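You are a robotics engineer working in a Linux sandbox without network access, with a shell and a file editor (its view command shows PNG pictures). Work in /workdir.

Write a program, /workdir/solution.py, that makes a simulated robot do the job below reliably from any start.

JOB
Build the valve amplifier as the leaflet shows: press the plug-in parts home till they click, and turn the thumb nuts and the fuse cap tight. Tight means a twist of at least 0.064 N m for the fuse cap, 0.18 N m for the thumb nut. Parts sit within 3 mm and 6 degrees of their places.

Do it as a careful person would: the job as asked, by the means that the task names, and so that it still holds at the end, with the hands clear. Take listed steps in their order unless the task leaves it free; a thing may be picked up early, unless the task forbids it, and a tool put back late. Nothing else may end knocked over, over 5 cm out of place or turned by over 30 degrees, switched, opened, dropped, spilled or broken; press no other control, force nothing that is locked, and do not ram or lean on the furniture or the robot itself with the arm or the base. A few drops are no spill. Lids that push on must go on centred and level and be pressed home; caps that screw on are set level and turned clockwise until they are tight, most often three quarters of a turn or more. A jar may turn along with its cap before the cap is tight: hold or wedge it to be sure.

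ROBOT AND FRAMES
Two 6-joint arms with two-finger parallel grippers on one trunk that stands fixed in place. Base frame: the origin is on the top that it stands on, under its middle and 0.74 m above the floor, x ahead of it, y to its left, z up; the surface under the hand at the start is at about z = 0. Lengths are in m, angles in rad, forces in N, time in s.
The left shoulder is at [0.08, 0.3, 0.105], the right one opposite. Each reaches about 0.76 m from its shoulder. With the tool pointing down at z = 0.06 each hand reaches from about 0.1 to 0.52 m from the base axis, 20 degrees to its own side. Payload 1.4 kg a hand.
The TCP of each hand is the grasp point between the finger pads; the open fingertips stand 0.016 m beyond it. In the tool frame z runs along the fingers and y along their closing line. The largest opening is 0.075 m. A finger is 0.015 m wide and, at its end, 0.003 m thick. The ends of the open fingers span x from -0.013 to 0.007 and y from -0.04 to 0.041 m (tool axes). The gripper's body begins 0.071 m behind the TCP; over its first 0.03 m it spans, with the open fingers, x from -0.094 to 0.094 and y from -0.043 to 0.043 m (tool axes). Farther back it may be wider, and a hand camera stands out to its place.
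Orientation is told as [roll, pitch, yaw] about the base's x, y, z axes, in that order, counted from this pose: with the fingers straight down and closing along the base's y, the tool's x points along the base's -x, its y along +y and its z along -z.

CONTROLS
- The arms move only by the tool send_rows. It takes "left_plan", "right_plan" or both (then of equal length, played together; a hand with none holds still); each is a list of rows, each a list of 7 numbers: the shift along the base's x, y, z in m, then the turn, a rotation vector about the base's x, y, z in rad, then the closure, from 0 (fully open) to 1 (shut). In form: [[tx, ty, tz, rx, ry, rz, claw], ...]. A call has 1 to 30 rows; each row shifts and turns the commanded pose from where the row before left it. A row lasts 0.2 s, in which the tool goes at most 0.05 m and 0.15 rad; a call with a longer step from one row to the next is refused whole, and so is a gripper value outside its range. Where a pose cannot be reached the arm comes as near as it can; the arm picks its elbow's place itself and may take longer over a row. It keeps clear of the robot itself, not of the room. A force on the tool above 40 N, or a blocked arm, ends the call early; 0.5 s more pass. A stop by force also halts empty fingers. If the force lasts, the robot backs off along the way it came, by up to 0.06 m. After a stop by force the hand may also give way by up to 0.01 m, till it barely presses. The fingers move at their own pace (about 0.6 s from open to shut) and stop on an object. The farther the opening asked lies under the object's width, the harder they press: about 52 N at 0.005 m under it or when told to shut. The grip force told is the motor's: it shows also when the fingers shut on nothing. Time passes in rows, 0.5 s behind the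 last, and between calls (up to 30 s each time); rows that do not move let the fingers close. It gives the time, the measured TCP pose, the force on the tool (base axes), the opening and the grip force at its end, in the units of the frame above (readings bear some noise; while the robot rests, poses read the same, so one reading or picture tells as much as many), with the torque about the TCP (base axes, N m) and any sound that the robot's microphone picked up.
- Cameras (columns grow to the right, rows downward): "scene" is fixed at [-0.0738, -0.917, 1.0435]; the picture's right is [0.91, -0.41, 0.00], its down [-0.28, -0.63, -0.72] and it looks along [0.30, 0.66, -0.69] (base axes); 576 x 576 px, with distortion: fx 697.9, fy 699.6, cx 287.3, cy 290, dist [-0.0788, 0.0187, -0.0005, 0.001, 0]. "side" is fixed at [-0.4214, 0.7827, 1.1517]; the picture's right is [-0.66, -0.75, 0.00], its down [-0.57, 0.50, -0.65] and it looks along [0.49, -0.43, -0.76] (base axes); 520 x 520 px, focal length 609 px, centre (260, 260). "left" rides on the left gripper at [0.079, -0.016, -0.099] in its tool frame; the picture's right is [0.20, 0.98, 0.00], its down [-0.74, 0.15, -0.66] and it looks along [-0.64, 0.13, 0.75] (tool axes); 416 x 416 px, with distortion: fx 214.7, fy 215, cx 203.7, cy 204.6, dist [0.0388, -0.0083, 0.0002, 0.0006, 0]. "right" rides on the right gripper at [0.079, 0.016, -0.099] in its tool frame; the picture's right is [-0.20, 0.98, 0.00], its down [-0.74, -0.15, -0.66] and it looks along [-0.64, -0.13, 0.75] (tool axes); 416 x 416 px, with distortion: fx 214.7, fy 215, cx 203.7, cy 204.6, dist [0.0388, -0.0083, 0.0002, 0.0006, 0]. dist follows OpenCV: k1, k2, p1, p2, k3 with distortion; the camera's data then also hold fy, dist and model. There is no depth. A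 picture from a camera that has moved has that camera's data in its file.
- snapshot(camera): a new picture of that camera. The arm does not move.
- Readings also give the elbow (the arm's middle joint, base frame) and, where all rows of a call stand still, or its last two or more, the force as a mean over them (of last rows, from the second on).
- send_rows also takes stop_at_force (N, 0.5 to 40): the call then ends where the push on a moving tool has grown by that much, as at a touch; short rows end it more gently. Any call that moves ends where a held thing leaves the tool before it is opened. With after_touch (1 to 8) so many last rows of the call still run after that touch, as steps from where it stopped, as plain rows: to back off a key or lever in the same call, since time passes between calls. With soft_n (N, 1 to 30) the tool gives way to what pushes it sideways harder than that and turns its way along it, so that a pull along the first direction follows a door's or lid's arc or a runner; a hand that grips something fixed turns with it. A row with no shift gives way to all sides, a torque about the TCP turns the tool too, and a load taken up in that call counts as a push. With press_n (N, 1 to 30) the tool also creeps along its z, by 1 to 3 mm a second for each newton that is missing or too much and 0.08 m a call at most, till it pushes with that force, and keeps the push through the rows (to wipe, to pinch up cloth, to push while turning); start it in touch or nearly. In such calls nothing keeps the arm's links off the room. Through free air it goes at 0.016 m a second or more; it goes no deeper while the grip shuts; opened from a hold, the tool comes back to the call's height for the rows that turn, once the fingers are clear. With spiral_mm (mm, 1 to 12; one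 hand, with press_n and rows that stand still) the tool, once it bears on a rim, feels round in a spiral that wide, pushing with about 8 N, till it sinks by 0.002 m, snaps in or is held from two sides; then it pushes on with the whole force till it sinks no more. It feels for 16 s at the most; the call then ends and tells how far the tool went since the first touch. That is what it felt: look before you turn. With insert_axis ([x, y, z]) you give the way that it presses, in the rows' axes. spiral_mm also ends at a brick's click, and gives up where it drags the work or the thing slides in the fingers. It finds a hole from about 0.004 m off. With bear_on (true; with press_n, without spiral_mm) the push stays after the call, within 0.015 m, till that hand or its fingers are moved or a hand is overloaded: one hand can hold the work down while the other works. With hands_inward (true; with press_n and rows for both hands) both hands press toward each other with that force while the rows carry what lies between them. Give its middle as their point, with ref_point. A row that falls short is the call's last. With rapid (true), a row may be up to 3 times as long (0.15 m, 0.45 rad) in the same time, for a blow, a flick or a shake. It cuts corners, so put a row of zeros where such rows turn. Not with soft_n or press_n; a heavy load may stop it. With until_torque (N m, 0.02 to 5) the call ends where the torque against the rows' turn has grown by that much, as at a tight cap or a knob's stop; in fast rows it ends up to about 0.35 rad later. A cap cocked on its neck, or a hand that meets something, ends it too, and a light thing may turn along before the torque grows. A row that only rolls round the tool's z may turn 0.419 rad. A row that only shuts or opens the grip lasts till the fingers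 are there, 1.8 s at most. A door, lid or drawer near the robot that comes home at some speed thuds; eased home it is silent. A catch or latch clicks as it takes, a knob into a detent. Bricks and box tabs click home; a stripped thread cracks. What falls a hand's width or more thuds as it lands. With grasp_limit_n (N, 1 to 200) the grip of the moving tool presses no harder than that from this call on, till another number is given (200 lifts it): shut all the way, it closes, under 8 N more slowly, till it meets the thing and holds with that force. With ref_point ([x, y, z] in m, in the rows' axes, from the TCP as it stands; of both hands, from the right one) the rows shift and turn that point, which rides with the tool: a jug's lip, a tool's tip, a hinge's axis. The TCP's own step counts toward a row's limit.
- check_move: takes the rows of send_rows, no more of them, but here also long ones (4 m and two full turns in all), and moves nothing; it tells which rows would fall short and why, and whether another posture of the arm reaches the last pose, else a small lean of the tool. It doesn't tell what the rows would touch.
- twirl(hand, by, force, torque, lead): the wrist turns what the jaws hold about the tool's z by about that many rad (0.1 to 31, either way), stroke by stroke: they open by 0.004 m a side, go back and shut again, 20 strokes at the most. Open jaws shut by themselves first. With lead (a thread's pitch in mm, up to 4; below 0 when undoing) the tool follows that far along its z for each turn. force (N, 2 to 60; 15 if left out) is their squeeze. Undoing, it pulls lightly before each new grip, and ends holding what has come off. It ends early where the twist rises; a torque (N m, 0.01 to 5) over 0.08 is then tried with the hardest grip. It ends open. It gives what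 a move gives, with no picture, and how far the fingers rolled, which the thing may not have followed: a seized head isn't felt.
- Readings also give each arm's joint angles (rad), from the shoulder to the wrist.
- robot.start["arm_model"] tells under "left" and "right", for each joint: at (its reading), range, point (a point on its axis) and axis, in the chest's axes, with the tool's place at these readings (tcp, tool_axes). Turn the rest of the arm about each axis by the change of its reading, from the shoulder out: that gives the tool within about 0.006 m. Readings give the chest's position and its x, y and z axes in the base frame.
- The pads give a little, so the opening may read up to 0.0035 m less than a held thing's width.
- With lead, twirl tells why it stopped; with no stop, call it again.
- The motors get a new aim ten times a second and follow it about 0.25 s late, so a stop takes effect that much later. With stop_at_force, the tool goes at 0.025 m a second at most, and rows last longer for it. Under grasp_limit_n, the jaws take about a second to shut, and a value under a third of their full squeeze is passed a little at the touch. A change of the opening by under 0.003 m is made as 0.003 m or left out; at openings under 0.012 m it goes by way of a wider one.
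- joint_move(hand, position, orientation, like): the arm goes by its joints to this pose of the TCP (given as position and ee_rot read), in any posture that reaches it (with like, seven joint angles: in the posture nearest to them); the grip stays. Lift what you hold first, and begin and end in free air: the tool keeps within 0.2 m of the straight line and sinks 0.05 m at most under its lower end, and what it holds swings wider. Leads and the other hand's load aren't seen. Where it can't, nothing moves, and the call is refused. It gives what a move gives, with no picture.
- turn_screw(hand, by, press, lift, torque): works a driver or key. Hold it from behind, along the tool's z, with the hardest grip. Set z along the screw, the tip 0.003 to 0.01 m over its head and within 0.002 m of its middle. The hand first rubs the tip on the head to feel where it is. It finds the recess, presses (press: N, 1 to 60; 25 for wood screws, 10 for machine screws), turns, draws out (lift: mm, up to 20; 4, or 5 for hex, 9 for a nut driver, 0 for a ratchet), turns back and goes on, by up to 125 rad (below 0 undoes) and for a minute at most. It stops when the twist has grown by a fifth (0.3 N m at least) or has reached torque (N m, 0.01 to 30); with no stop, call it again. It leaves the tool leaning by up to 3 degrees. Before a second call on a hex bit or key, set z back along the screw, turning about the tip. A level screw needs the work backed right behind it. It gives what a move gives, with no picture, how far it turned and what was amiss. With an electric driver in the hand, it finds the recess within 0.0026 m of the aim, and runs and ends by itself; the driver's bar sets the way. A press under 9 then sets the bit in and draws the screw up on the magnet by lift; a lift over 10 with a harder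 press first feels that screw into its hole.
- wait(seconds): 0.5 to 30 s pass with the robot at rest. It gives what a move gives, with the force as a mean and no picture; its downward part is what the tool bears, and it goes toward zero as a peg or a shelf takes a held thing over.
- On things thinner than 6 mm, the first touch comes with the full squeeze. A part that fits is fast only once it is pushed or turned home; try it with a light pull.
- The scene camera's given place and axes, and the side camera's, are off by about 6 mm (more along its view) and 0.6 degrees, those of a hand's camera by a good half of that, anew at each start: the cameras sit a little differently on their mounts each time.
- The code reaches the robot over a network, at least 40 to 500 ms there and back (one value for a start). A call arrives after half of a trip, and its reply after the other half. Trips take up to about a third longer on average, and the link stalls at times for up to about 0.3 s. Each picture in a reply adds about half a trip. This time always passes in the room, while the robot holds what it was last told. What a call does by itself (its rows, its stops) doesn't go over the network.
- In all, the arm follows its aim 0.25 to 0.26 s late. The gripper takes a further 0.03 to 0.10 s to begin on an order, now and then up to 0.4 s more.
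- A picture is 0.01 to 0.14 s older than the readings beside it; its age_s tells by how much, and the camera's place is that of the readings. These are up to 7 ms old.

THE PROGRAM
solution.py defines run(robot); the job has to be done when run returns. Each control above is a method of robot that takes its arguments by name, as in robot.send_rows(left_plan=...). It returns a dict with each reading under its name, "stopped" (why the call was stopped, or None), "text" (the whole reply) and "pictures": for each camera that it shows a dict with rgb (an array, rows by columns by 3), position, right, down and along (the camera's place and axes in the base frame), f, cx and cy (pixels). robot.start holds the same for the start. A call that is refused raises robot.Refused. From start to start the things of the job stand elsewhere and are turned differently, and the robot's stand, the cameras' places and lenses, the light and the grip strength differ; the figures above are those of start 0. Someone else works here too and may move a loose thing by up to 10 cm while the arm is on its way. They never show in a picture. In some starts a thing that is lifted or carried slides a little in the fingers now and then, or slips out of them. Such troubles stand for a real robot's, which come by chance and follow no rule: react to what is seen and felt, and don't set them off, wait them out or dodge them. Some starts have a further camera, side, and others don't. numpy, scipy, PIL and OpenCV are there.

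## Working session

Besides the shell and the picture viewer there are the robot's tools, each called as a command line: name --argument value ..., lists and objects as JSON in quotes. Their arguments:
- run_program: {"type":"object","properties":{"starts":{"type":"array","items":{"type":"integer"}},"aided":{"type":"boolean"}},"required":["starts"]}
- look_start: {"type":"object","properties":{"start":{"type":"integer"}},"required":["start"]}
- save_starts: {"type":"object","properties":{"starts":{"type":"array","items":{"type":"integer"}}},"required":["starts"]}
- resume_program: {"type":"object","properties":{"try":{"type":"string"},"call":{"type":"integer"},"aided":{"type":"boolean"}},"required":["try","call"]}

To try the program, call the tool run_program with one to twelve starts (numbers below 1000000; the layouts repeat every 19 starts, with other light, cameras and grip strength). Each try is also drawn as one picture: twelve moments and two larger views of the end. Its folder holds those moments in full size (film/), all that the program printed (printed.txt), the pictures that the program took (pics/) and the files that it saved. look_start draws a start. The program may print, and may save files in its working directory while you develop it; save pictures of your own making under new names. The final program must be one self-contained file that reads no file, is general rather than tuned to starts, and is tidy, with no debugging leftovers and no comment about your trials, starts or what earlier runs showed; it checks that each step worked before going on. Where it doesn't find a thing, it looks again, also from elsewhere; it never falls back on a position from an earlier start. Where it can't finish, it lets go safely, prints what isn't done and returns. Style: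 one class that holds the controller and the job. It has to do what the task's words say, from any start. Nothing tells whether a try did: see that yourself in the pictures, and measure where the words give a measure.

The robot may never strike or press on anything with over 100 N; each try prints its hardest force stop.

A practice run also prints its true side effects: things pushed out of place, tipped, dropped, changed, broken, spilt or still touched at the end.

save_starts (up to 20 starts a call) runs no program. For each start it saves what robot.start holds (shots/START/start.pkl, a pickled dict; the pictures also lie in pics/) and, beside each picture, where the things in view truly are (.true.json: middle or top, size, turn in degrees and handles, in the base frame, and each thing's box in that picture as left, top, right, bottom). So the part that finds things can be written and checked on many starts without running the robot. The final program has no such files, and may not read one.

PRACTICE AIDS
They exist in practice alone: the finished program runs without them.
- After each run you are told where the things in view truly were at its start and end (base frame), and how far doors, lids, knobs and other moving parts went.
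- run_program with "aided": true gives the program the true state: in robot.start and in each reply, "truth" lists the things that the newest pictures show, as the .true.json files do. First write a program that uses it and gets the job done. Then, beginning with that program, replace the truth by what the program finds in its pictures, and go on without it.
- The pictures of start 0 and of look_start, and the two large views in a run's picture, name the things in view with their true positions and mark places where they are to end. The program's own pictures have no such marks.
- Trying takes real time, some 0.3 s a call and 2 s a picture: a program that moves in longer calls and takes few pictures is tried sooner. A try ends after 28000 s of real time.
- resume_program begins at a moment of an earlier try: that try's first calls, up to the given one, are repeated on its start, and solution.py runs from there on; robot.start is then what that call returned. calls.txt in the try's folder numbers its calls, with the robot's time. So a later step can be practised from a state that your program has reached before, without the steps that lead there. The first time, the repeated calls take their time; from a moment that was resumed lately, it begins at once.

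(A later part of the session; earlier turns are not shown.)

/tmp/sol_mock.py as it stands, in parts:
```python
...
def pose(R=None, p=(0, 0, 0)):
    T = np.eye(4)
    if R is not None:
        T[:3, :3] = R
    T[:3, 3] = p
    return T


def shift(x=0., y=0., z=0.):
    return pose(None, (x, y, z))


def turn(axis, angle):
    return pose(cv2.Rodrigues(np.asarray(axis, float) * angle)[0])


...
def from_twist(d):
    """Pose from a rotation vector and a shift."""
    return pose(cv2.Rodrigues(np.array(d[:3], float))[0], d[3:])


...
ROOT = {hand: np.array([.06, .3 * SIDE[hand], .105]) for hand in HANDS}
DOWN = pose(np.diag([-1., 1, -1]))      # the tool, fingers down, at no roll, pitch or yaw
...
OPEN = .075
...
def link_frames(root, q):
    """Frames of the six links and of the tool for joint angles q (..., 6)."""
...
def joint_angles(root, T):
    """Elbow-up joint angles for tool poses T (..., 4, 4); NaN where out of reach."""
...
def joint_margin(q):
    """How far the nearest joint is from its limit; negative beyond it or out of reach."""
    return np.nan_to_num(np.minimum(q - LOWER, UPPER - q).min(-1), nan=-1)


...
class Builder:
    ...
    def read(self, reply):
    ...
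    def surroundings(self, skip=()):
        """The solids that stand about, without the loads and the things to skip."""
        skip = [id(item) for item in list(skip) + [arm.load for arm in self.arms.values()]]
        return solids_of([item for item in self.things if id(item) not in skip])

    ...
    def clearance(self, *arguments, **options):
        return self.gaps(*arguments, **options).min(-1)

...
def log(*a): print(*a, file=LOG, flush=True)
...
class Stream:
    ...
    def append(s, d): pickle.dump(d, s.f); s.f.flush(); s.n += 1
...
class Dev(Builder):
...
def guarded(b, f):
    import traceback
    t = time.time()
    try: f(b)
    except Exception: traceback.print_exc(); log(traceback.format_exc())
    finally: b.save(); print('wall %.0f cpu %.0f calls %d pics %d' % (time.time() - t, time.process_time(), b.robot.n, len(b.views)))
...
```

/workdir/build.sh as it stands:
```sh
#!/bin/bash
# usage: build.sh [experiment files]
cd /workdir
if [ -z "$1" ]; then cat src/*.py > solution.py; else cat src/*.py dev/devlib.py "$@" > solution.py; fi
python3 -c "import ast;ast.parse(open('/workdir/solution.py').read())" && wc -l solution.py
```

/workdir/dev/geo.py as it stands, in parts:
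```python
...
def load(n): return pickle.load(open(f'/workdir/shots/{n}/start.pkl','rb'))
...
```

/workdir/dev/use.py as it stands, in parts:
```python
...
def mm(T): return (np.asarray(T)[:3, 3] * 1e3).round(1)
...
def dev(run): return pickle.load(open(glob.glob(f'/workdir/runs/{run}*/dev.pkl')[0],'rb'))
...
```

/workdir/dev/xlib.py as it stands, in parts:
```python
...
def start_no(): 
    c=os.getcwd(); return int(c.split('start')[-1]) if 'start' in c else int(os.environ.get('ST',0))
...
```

View /workdir/v/b.png

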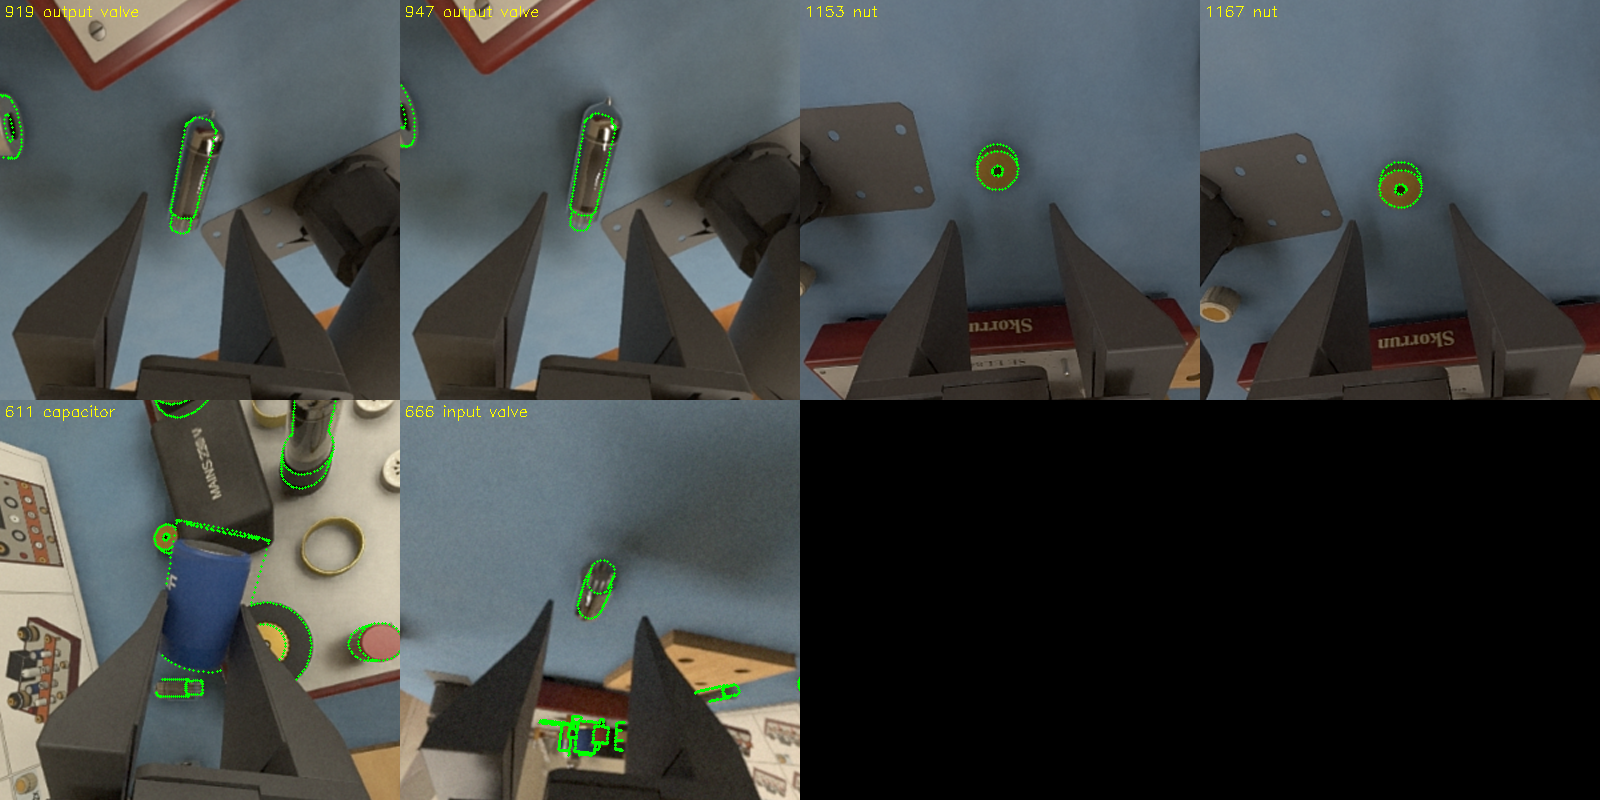

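```bash
cd /workdir && cat > /tmp/a.py <<'E'
exec(open('/workdir/dev/use.py').read())
for s in (57,58,59,60,61,62,63,64,66,67,68,70):
    L=pickle.load(open(f'/workdir/runs/028_start{s}/dev.pkl','rb'))['lags']; last=-9; c=0
    for l in L:
        if (abs(l['err'][:3]).max()>.06 or abs(l['err'][3:]).max()>.12) and not l['kw'].get('touch'):
            if l['n']>last+3 and c<6:
                c+=1; T=link_frames(pose(None,ROOT[l['hand']]),l['m1'])[6]; G=link_frames(pose(None,ROOT[l['hand']]),l['m1']+l['err'])[6]
                print(s,l['n'],l['hand'][0],l['done'],(l['err']*1e3).round(),'F%d'%np.linalg.norm(l['F']),l['m1'].round(2).tolist(),mm(T).round(),(mm(G)-mm(T)).round(),l['load'])
            last=l['n']
E
python3 /tmp/a.py; grep -l "check_move" runs/*/calls_log.txt dev/*.py | head
```

```text
57 1074 l True [ -11.   12. -140.  130.    3.  -10.] F30 [-0.57, 0.74, 0.82, 1.38, 0.13, -0.68] [441.  47. 117.] [-9.  0. 29.] None
57 1083 l True [ -11.   10. -131.  129.    2.  -11.] F31 [-0.58, 0.69, 0.92, 1.32, 0.15, -0.69] [438.  48. 116.] [-9.  0. 28.] None
57 1092 l True [ -11.    2. -109.  115.    2.  -10.] F28 [-0.58, 0.67, 0.93, 1.31, 0.13, -0.68] [437.  48. 121.] [-10.   1.  26.] None
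57 1101 l True [ -11.   -4. -108.  117.    3.  -10.] F31 [-0.58, 0.65, 0.98, 1.28, 0.13, -0.69] [435.  49. 117.] [-10.   1.  28.] None
57 1267 l True [  1.  39. -81.  54.   4. -16.] F10 [-0.58, 0.78, 0.67, 1.53, 0.09, -0.51] [428.  52. 136.] [1. 0. 2.] None
60 208 l True [  0.  42. -79.  41.  -5.  -4.] F0 [-0.71, 0.69, 0.79, 1.48, 0.25, -1.29] [410.   2. 147.] [ 3. -4.  1.] None
60 223 l True [ -1. -45.  79. -41.  -1. -18.] F12 [-0.71, 0.72, 0.85, 1.48, 0.25, -1.28] [402.   7. 120.] [-4.  3. -1.] None
60 229 l True [ -4. -30.  63. -42.  -1. -12.] F3 [-0.71, 0.7, 0.86, 1.48, 0.25, -1.28] [400.  10. 122.] [-3. -1. -3.] None
61 920 l True [   6.   19.   77. -100.    6.   58.] F1 [1.09, -0.4, 2.49, 1.21, 0.06, -1.34] [140. 384.  41.] [ -4.  -3. -21.] None
61 948 l True [   2.   11.   80. -100.   -1.   -5.] F2 [1.11, -0.4, 2.49, 1.21, 0.06, -1.33] [139. 384.  42.] [ -1.  -2. -21.] None
61 975 l True [  -3.   30.   79. -108.    9.   50.] F3 [1.1, -0.41, 2.49, 1.22, 0.06, -1.33] [140. 384.  43.] [ -3.  -2. -23.] None
61 1001 l True [  -6.   23.   78. -104.    9.   54.] F1 [1.1, -0.41, 2.49, 1.21, 0.06, -1.33] [140. 384.  42.] [ -3.  -3. -22.] None
61 1024 l True [  -7.   34.   77. -113.    7.   39.] F1 [1.11, -0.42, 2.49, 1.22, 0.06, -1.32] [138. 383.  44.] [ -2.  -1. -23.] None
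61 1049 l True [  -5.   37.   74. -108.   11.   53.] F2 [1.1, -0.42, 2.49, 1.22, 0.05, -1.33] [140. 383.  43.] [ -3.  -2. -22.] None
63 1087 l True [-12. -14.   3. -84. 246. -23.] F27 [0.17, -0.3, 2.72, 0.93, -0.73, -1.32] [184. 176.  49.] [  5.  27. -34.] can
66 159 l True [ -5. -31.  62. -17.  16. -19.] F5 [-1.19, 0.87, 0.79, 1.27, -0.0, 0.01] [ 238. -144.   68.] [-3.  7. -2.] None
66 580 l True [  3.  52. -93.  39. -14.   0.] F4 [0.14, 0.71, 0.87, 1.39, 0.14, 1.92] [540. 432. 136.] [ 8.  0. -0.] None
67 153 l True [-15. -50.  79. -61. -10. -12.] F6 [-0.04, 0.56, 1.18, 1.3, -0.44, -1.83] [500. 174. 142.] [-6. -8.  2.] transformer
67 330 l True [  -2.   72. -215.   70.   15.   -2.] F26 [-0.3, 0.75, 0.77, 1.45, 0.22, -1.1] [502. 161. 125.] [18. -4. 22.] None
67 338 l True [  -3.  104. -283.   34.  -22.   -9.] F27 [-0.3, 0.72, 0.84, 1.48, 0.26, -1.09] [483. 175. 121.] [ 37. -17.  26.] None
67 354 l True [  4.  19. -94.  12.   6.  18.] F8 [-0.31, 0.8, 0.66, 1.5, 0.23, -1.12] [507. 155. 130.] [11. -0. 16.] None
67 362 l True [   1.  101. -278.  131.   10.   -3.] F25 [-0.3, 0.72, 0.85, 1.39, 0.22, -1.1] [503. 158. 121.] [16. -3. 25.] None
67 370 l True [ -1.  12. -78.   5.  18.   8.] F12 [-0.31, 0.81, 0.65, 1.51, 0.21, -1.11] [508. 155. 131.] [11. -1. 15.] None
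68 318 r True [ -3.  24. -61.  -7.  -5.   1.] F10 [0.63, 0.62, 0.94, 1.52, 0.27, -1.46] [403. -45. 139.] [12.  6.  6.] None
68 851 l True [-111.  -20.  122. -105.    7.   14.] F2 [-1.18, 0.01, 2.41, 1.23, 0.11, 0.69] [134. 240.  34.] [-11.  12. -20.] None
70 164 r True [  26.   18.   89. -105.  -10.   27.] F2 [1.2, -0.42, 2.49, 1.08, 0.04, 1.2] [  67. -154.   44.] [ -4.  -3. -24.] None
70 875 l True [ -7.  31. -65.  22.  -9. -21.] F4 [-0.16, 0.88, 0.8, 1.35, -0.66, 1.47] [537. 156.  73.] [ 4. -6.  3.] None
70 1152 r True [ 45.   3.  39. -16. -21. 171.] F2 [1.18, -0.46, 2.38, 1.2, 0.05, 1.06] [  70. -156.   75.] [ -6.   0. -11.] None
70 1168 r True [  -3.   35.   92. -126.   -1.   -6.] F2 [1.22, -0.44, 2.48, 1.1, 0.03, 1.24] [  63. -155.   47.] [  0.  -1. -27.] None
70 1185 r True [  2.  25.  72. -97.  -7.  -7.] F2 [1.22, -0.43, 2.5, 1.07, 0.03, 1.24] [  63. -154.   41.] [  0.  -2. -21.] None
70 1200 r True [  12.   53.  136. -189.   -5.   23.] F3 [1.21, -0.46, 2.44, 1.17, 0.03, 1.21] [  64. -158.   60.] [ -1.   1. -40.] None
```

```bash
cd /workdir && cat > dev/x15.py <<'E'
def job(b):
    h='left'; R=b.robot._r; rng=np.random.default_rng(start_no()); out=[]; t0=time.time()
    root=pose(None,ROOT[h]); T0=link_frames(root,b.arms[h].motor)[6]; shown=0
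    while len(out)<420 and time.time()-t0<420:
        a=rng.uniform(-1.9,1.9); r=rng.uniform(.06,.24); z=rng.uniform(.012,.09)
        p=ROOT[h]*[1,1,0]+[r*np.cos(a),r*np.sin(a),z]
        T=pose(None,p)@from_twist([*rng.normal(size=2)*.35,0,0,0,0])@turn(Z,rng.uniform(-np.pi,np.pi))@DOWN
        q=joint_angles(root,T)
        if joint_margin(q)<.05: continue
        if b.clearance(h,[q],b.surroundings(),OPEN)[0]<0: continue
        q1=joint_angles(root,shift(z=.1)@T)
        if joint_margin(q1)<.02: continue
        Q=np.vstack([np.linspace(b.arms[h].motor,q1,7),q]); P=link_frames(root,Q)[:,6]
        rows=np.c_[np.diff(P[:,:3,3],axis=0),Rotation.from_matrix(P[1:,:3,:3]@P[:-1,:3,:3].transpose(0,2,1)).as_rotvec(),np.zeros(7)]
        o=R.check_move(left_plan=rows.tolist()); out.append((q,T,o['text']))
        if shown<12 and 'short' in o['text']: shown+=1; log(q.round(2).tolist(),mm(T),o['text'][:500],list(o.keys()))
    pickle.dump(out,open('probe.pkl','wb')); print(len(out))
def run(robot): guarded(Dev(robot), job)
E
./build.sh dev/xlib.py dev/x15.py
```

```text
2223 solution.py
```

run_program --starts '[57,58,59,60]' --aided true

```text
start 57: the program ran to its end; ended at 59 s after 420 calls; force stops 0; side effects: none; picture: runs/029_start57/film.png
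truly, at the start (base frame, m): amplifier chassis middle [0.29, 0.108, 0.055], turned -7.0 degrees; ceramic fuse middle [0.319, 0.387, 0.024], turned -88.0 degrees; output transformer middle [0.466, -0.401, 0.021], turned -89.0 degrees; output transformer middle [0.32, -0.152, 0.021], turned 16.0 degrees; valve guard middle [0.356, -0.312, 0.017], turned -1.0 degrees; rectifier valve middle [0.339, 0.598, 0.015], turned -174.0 degrees; fuse cap middle [0.161, -0.104, 0.012], turned 77.0 degrees; input valve middle [0.26, 0.288, 0.011], turned 60.0 degrees; output valve middle [0.204, 0.366, 0.011], turned -134.0 degrees; screening can middle [0.115, 0.566, 0.013], turned 10.0 degrees; capacitor middle [0.455, 0.614, 0.018], turned -12.0 degrees; fluted knob middle [0.366, -0.062, 0.01], turned -146.0 degrees; thumb nut middle [0.39, -0.207, 0.007], turned 49.0 degrees; thumb nut middle [0.428, -0.078, 0.007], turned -24.0 degrees; input valve middle [0.451, 0.335, 0.011], turned -170.0 degrees; output valve middle [0.554, 0.529, 0.011], turned 10.0 degrees
truly, at the end (base frame, m): amplifier chassis middle [0.29, 0.108, 0.055], turned -7.0 degrees; ceramic fuse middle [0.319, 0.387, 0.024], turned -88.0 degrees; output transformer middle [0.466, -0.401, 0.021], turned -89.0 degrees; output transformer middle [0.32, -0.152, 0.021], turned 16.0 degrees; valve guard middle [0.356, -0.312, 0.017], turned -1.0 degrees; rectifier valve middle [0.339, 0.598, 0.015], turned -174.0 degrees; fuse cap middle [0.161, -0.104, 0.012], turned 77.0 degrees; input valve middle [0.26, 0.288, 0.011], turned 60.0 degrees; output valve middle [0.204, 0.366, 0.011], turned -134.0 degrees; screening can middle [0.115, 0.566, 0.013], turned 10.0 degrees; capacitor middle [0.455, 0.614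, 0.018], turned -12.0 degrees; fluted knob middle [0.366, -0.062, 0.01], turned -146.0 degrees; thumb nut middle [0.39, -0.207, 0.007], turned 49.0 degrees; thumb nut middle [0.428, -0.078, 0.007], turned -24.0 degrees; input valve middle [0.451, 0.335, 0.011], turned -170.0 degrees; output valve middle [0.554, 0.529, 0.011], turned 10.0 degrees
420
wall 57 cpu 3 calls 0 pics 0

start 58: the program ran to its end; ended at 29 s after 420 calls; force stops 0; side effects: none; picture: runs/029_start58/film.png
truly, at the start (base frame, m): amplifier chassis middle [0.304, 0.105, 0.055], turned 5.0 degrees; ceramic fuse middle [0.303, 0.382, 0.024], turned -89.0 degrees; output transformer middle [0.488, -0.224, 0.021], turned -65.0 degrees; output transformer middle [0.198, -0.152, 0.021], turned 166.0 degrees; valve guard middle [0.36, -0.31, 0.017], turned 0.0 degrees; rectifier valve middle [0.164, 0.421, 0.015], turned -116.0 degrees; fuse cap middle [0.388, -0.078, 0.012], turned -172.0 degrees; input valve middle [0.1, 0.562, 0.011], turned -154.0 degrees; output valve middle [0.47, 0.439, 0.011], turned -130.0 degrees; screening can middle [0.208, 0.54, 0.013], turned 61.0 degrees; capacitor middle [0.319, 0.609, 0.018], turned 111.0 degrees; fluted knob middle [0.512, -0.009, 0.01], turned 175.0 degrees; thumb nut middle [0.437, -0.145, 0.007], turned -154.0 degrees; thumb nut middle [0.452, -0.072, 0.007], turned -138.0 degrees; input valve middle [0.064, 0.445, 0.011], turned -69.0 degrees; output valve middle [0.229, 0.294, 0.011], turned 9.0 degrees
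truly, at the end (base frame, m): amplifier chassis middle [0.304, 0.105, 0.055], turned 5.0 degrees; ceramic fuse middle [0.303, 0.382, 0.024], turned -89.0 degrees; output transformer middle [0.488, -0.224, 0.021], turned -65.0 degrees; output transformer middle [0.198, -0.152, 0.021], turned 166.0 degrees; valve guard middle [0.36, -0.31, 0.017], turned 0.0 degrees; rectifier valve middle [0.164, 0.421, 0.015], turned -116.0 degrees; fuse cap middle [0.388, -0.078, 0.012], turned -172.0 degrees; input valve middle [0.1, 0.562, 0.011], turned -154.0 degrees; output valve middle [0.47, 0.439, 0.011], turned -130.0 degrees; screening can middle [0.208, 0.54, 0.013], turned 61.0 degrees; capacitor middle [0.319, 0.609, 0.018], turned 111.0 degrees; fluted knob middle [0.512, -0.009, 0.01], turned 175.0 degrees; thumb nut middle [0.437, -0.145, 0.007], turned -154.0 degrees; thumb nut middle [0.452, -0.072, 0.007], turned -138.0 degrees; input valve middle [0.064, 0.445, 0.011], turned -69.0 degrees; output valve middle [0.229, 0.294, 0.011], turned 9.0 degrees
420
wall 43 cpu 3 calls 0 pics 0

start 59: the program ran to its end; ended at 192 s after 420 calls; force stops 0; side effects: none; picture: runs/029_start59/film.png
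truly, at the start (base frame, m): amplifier chassis middle [0.29, 0.162, 0.055], turned -94.0 degrees; ceramic fuse middle [0.32, 0.38, 0.024], turned -90.0 degrees; output transformer middle [0.495, -0.015, 0.021], turned 68.0 degrees; output transformer middle [0.453, -0.222, 0.021], turned -156.0 degrees; valve guard middle [0.331, -0.339, 0.017], turned 5.0 degrees; rectifier valve middle [0.191, 0.574, 0.015], turned -101.0 degrees; fuse cap middle [0.201, -0.165, 0.012], turned -54.0 degrees; input valve middle [0.235, 0.484, 0.011], turned -172.0 degrees; output valve middle [0.52, 0.429, 0.011], turned 162.0 degrees; screening can middle [0.384, 0.633, 0.013], turned 170.0 degrees; capacitor middle [0.286, 0.586, 0.018], turned -96.0 degrees; fluted knob middle [0.15, -0.067, 0.01], turned -16.0 degrees; thumb nut middle [0.131, -0.018, 0.007], turned -22.0 degrees; thumb nut middle [0.141, -0.175, 0.007], turned -22.0 degrees; input valve middle [0.465, 0.205, 0.011], turned 15.0 degrees; output valve middle [0.588, 0.532, 0.011], turned -66.0 degrees
truly, at the end (base frame, m): amplifier chassis middle [0.29, 0.162, 0.055], turned -94.0 degrees; ceramic fuse middle [0.32, 0.38, 0.024], turned -90.0 degrees; output transformer middle [0.495, -0.015, 0.021], turned 68.0 degrees; output transformer middle [0.453, -0.222, 0.021], turned -156.0 degrees; valve guard middle [0.331, -0.339, 0.017], turned 5.0 degrees; rectifier valve middle [0.191, 0.574, 0.015], turned -101.0 degrees; fuse cap middle [0.201, -0.165, 0.012], turned -54.0 degrees; input valve middle [0.235, 0.484, 0.011], turned -172.0 degrees; output valve middle [0.52, 0.429, 0.011], turned 162.0 degrees; screening can middle [0.384, 0.633, 0.013], turned 170.0 degrees; capacitor middle [0.286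, 0.586, 0.018], turned -96.0 degrees; fluted knob middle [0.15, -0.067, 0.01], turned -16.0 degrees; thumb nut middle [0.131, -0.018, 0.007], turned -22.0 degrees; thumb nut middle [0.141, -0.175, 0.007], turned -22.0 degrees; input valve middle [0.465, 0.205, 0.011], turned 15.0 degrees; output valve middle [0.588, 0.532, 0.011], turned -66.0 degrees
420
wall 121 cpu 3 calls 0 pics 0

start 60: the program ran to its end; ended at 216 s after 420 calls; force stops 0; side effects: none; picture: runs/029_start60/film.png
truly, at the start (base frame, m): amplifier chassis middle [0.32, 0.13, 0.055], turned -90.0 degrees; ceramic fuse middle [0.32, 0.38, 0.024], turned -90.0 degrees; output transformer middle [0.491, 0.035, 0.021], turned -49.0 degrees; output transformer middle [0.47, -0.142, 0.021], turned 35.0 degrees; valve guard middle [0.325, -0.316, 0.017], turned -3.0 degrees; rectifier valve middle [0.523, 0.443, 0.015], turned -117.0 degrees; fuse cap middle [0.129, -0.122, 0.012], turned 62.0 degrees; input valve middle [0.187, 0.402, 0.011], turned -147.0 degrees; output valve middle [0.613, 0.517, 0.011], turned 26.0 degrees; screening can middle [0.17, 0.209, 0.013], turned -102.0 degrees; capacitor middle [0.503, 0.318, 0.018], turned -151.0 degrees; fluted knob middle [0.473, 0.126, 0.01], turned 165.0 degrees; thumb nut middle [0.379, -0.114, 0.007], turned -104.0 degrees; thumb nut middle [0.464, -0.41, 0.007], turned -21.0 degrees; input valve middle [0.417, 0.326, 0.011], turned 122.0 degrees; output valve middle [0.248, 0.53, 0.011], turned 64.0 degrees
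truly, at the end (base frame, m): amplifier chassis middle [0.32, 0.13, 0.055], turned -90.0 degrees; ceramic fuse middle [0.32, 0.38, 0.024], turned -90.0 degrees; output transformer middle [0.491, 0.035, 0.021], turned -49.0 degrees; output transformer middle [0.47, -0.142, 0.021], turned 35.0 degrees; valve guard middle [0.325, -0.316, 0.017], turned -3.0 degrees; rectifier valve middle [0.523, 0.443, 0.015], turned -117.0 degrees; fuse cap middle [0.129, -0.122, 0.012], turned 62.0 degrees; input valve middle [0.187, 0.402, 0.011], turned -147.0 degrees; output valve middle [0.613, 0.517, 0.011], turned 26.0 degrees; screening can middle [0.17, 0.209, 0.013], turned -102.0 degrees; capacitor middle [0.503, 0.318, 0.018], turned -151.0 degrees; fluted knob middle [0.473, 0.126, 0.01], turned 165.0 degrees; thumb nut middle [0.379, -0.114, 0.007], turned -104.0 degrees; thumb nut middle [0.464, -0.41, 0.007], turned -21.0 degrees; input valve middle [0.417, 0.326, 0.011], turned 122.0 degrees; output valve middle [0.248, 0.53, 0.011], turned 64.0 degrees
420
wall 131 cpu 3 calls 0 pics 0
```

```bash
cd /workdir && head -5 runs/029_start57/log.txt | cut -c1-700; cat > /tmp/a.py <<'E'
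exec(open('/workdir/dev/use.py').read())
import re,collections
D=sum((pickle.load(open(f,'rb')) for f in sorted(glob.glob('/workdir/runs/029_*/probe.pkl'))),[])
C=collections.Counter(re.sub(r'-?\d+\.?\d*','#',t)[:330] for _,_,t in D)
for k,v in C.most_common(8): print(v,k)
E
python3 /tmp/a.py
```

```text
[1.23, -0.63, 2.67, 0.96, 0.15, 1.42] [ 41.6 451.1  30.2] left hand would fall short: row 7 (row 7: the arm would meet the robot's body; short by 0.038 m and 0.0 rad; no clear posture reaches the last pose from here) ['stopped', 'text', 'left hand would fall short', 'truth', 'pictures']
[-1.09, -0.25, 2.55, 0.99, -0.27, -0.84] [ 45.5 164.6  22.9] left hand would fall short: row 7 (row 7: the arm would meet the robot's body; short by 0.055 m and 0.0 rad; no clear posture reaches the last pose from here) ['stopped', 'text', 'left hand would fall short', 'truth', 'pictures']
[-1.79, -1.02, 2.87, 0.77, 0.39, 1.06] [127.1 146.4  37.6] left hand would fall short: row 7 (row 7: the arm would meet the robot's body; short by 0.027 m and 0.0 rad; no clear posture reaches the last pose from here; it does with the tool turned by [0.489, 0.209, 0.017] rad about the base axes) ['stopped', 'text', 'left hand would fall short', 'truth', 'pictures']
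[-1.07, -0.19, 2.47, 1.01, -0.23, -0.77] [ 62.6 154.9  27.7] left hand would fall short: row 7 (row 7: the arm would meet the robot's body; short by 0.048 m and 0.0 rad; no clear posture reaches the last pose from here) ['stopped', 'text', 'left hand would fall short', 'truth', 'pictures']
[1.48, -0.9, 2.72, 0.8, 0.22, -0.98] [ 74.7 465.7  42.7] left hand would fall short: row 7 (row 7: the arm would meet the robot's body; short by 0.01 m and 0.0 rad; no clear posture reaches the last pose from here; it does with the tool turned by [-0.157, -0.192, -0.087] rad about the base axes) ['stopped', 'text', 'left hand would fall short', 'truth', 'pictures']
1572 every row is in reach
58 left hand would fall short: row # (row #: the arm would meet the robot's body; short by # m and # rad; no clear posture reaches the last pose from here; it does with the tool turned by [#, #, #] rad about the base axes)
35 left hand would fall short: row # (row #: the arm would meet the robot's body; short by # m and # rad; no clear posture reaches the last pose from here)
12 left hand would fall short: row # (row #: the arm would meet the robot's body; short by # m and # rad; another posture of the arm reaches the last pose)
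2 left hand would fall short: row #, #, # (row #: the arm would meet the robot's body; short by # m and # rad; another posture of the arm reaches the last pose)
1 left hand would fall short: row #, # (row #: the arm would meet the robot's body; short by # m and # rad; another posture of the arm reaches the last pose)
```

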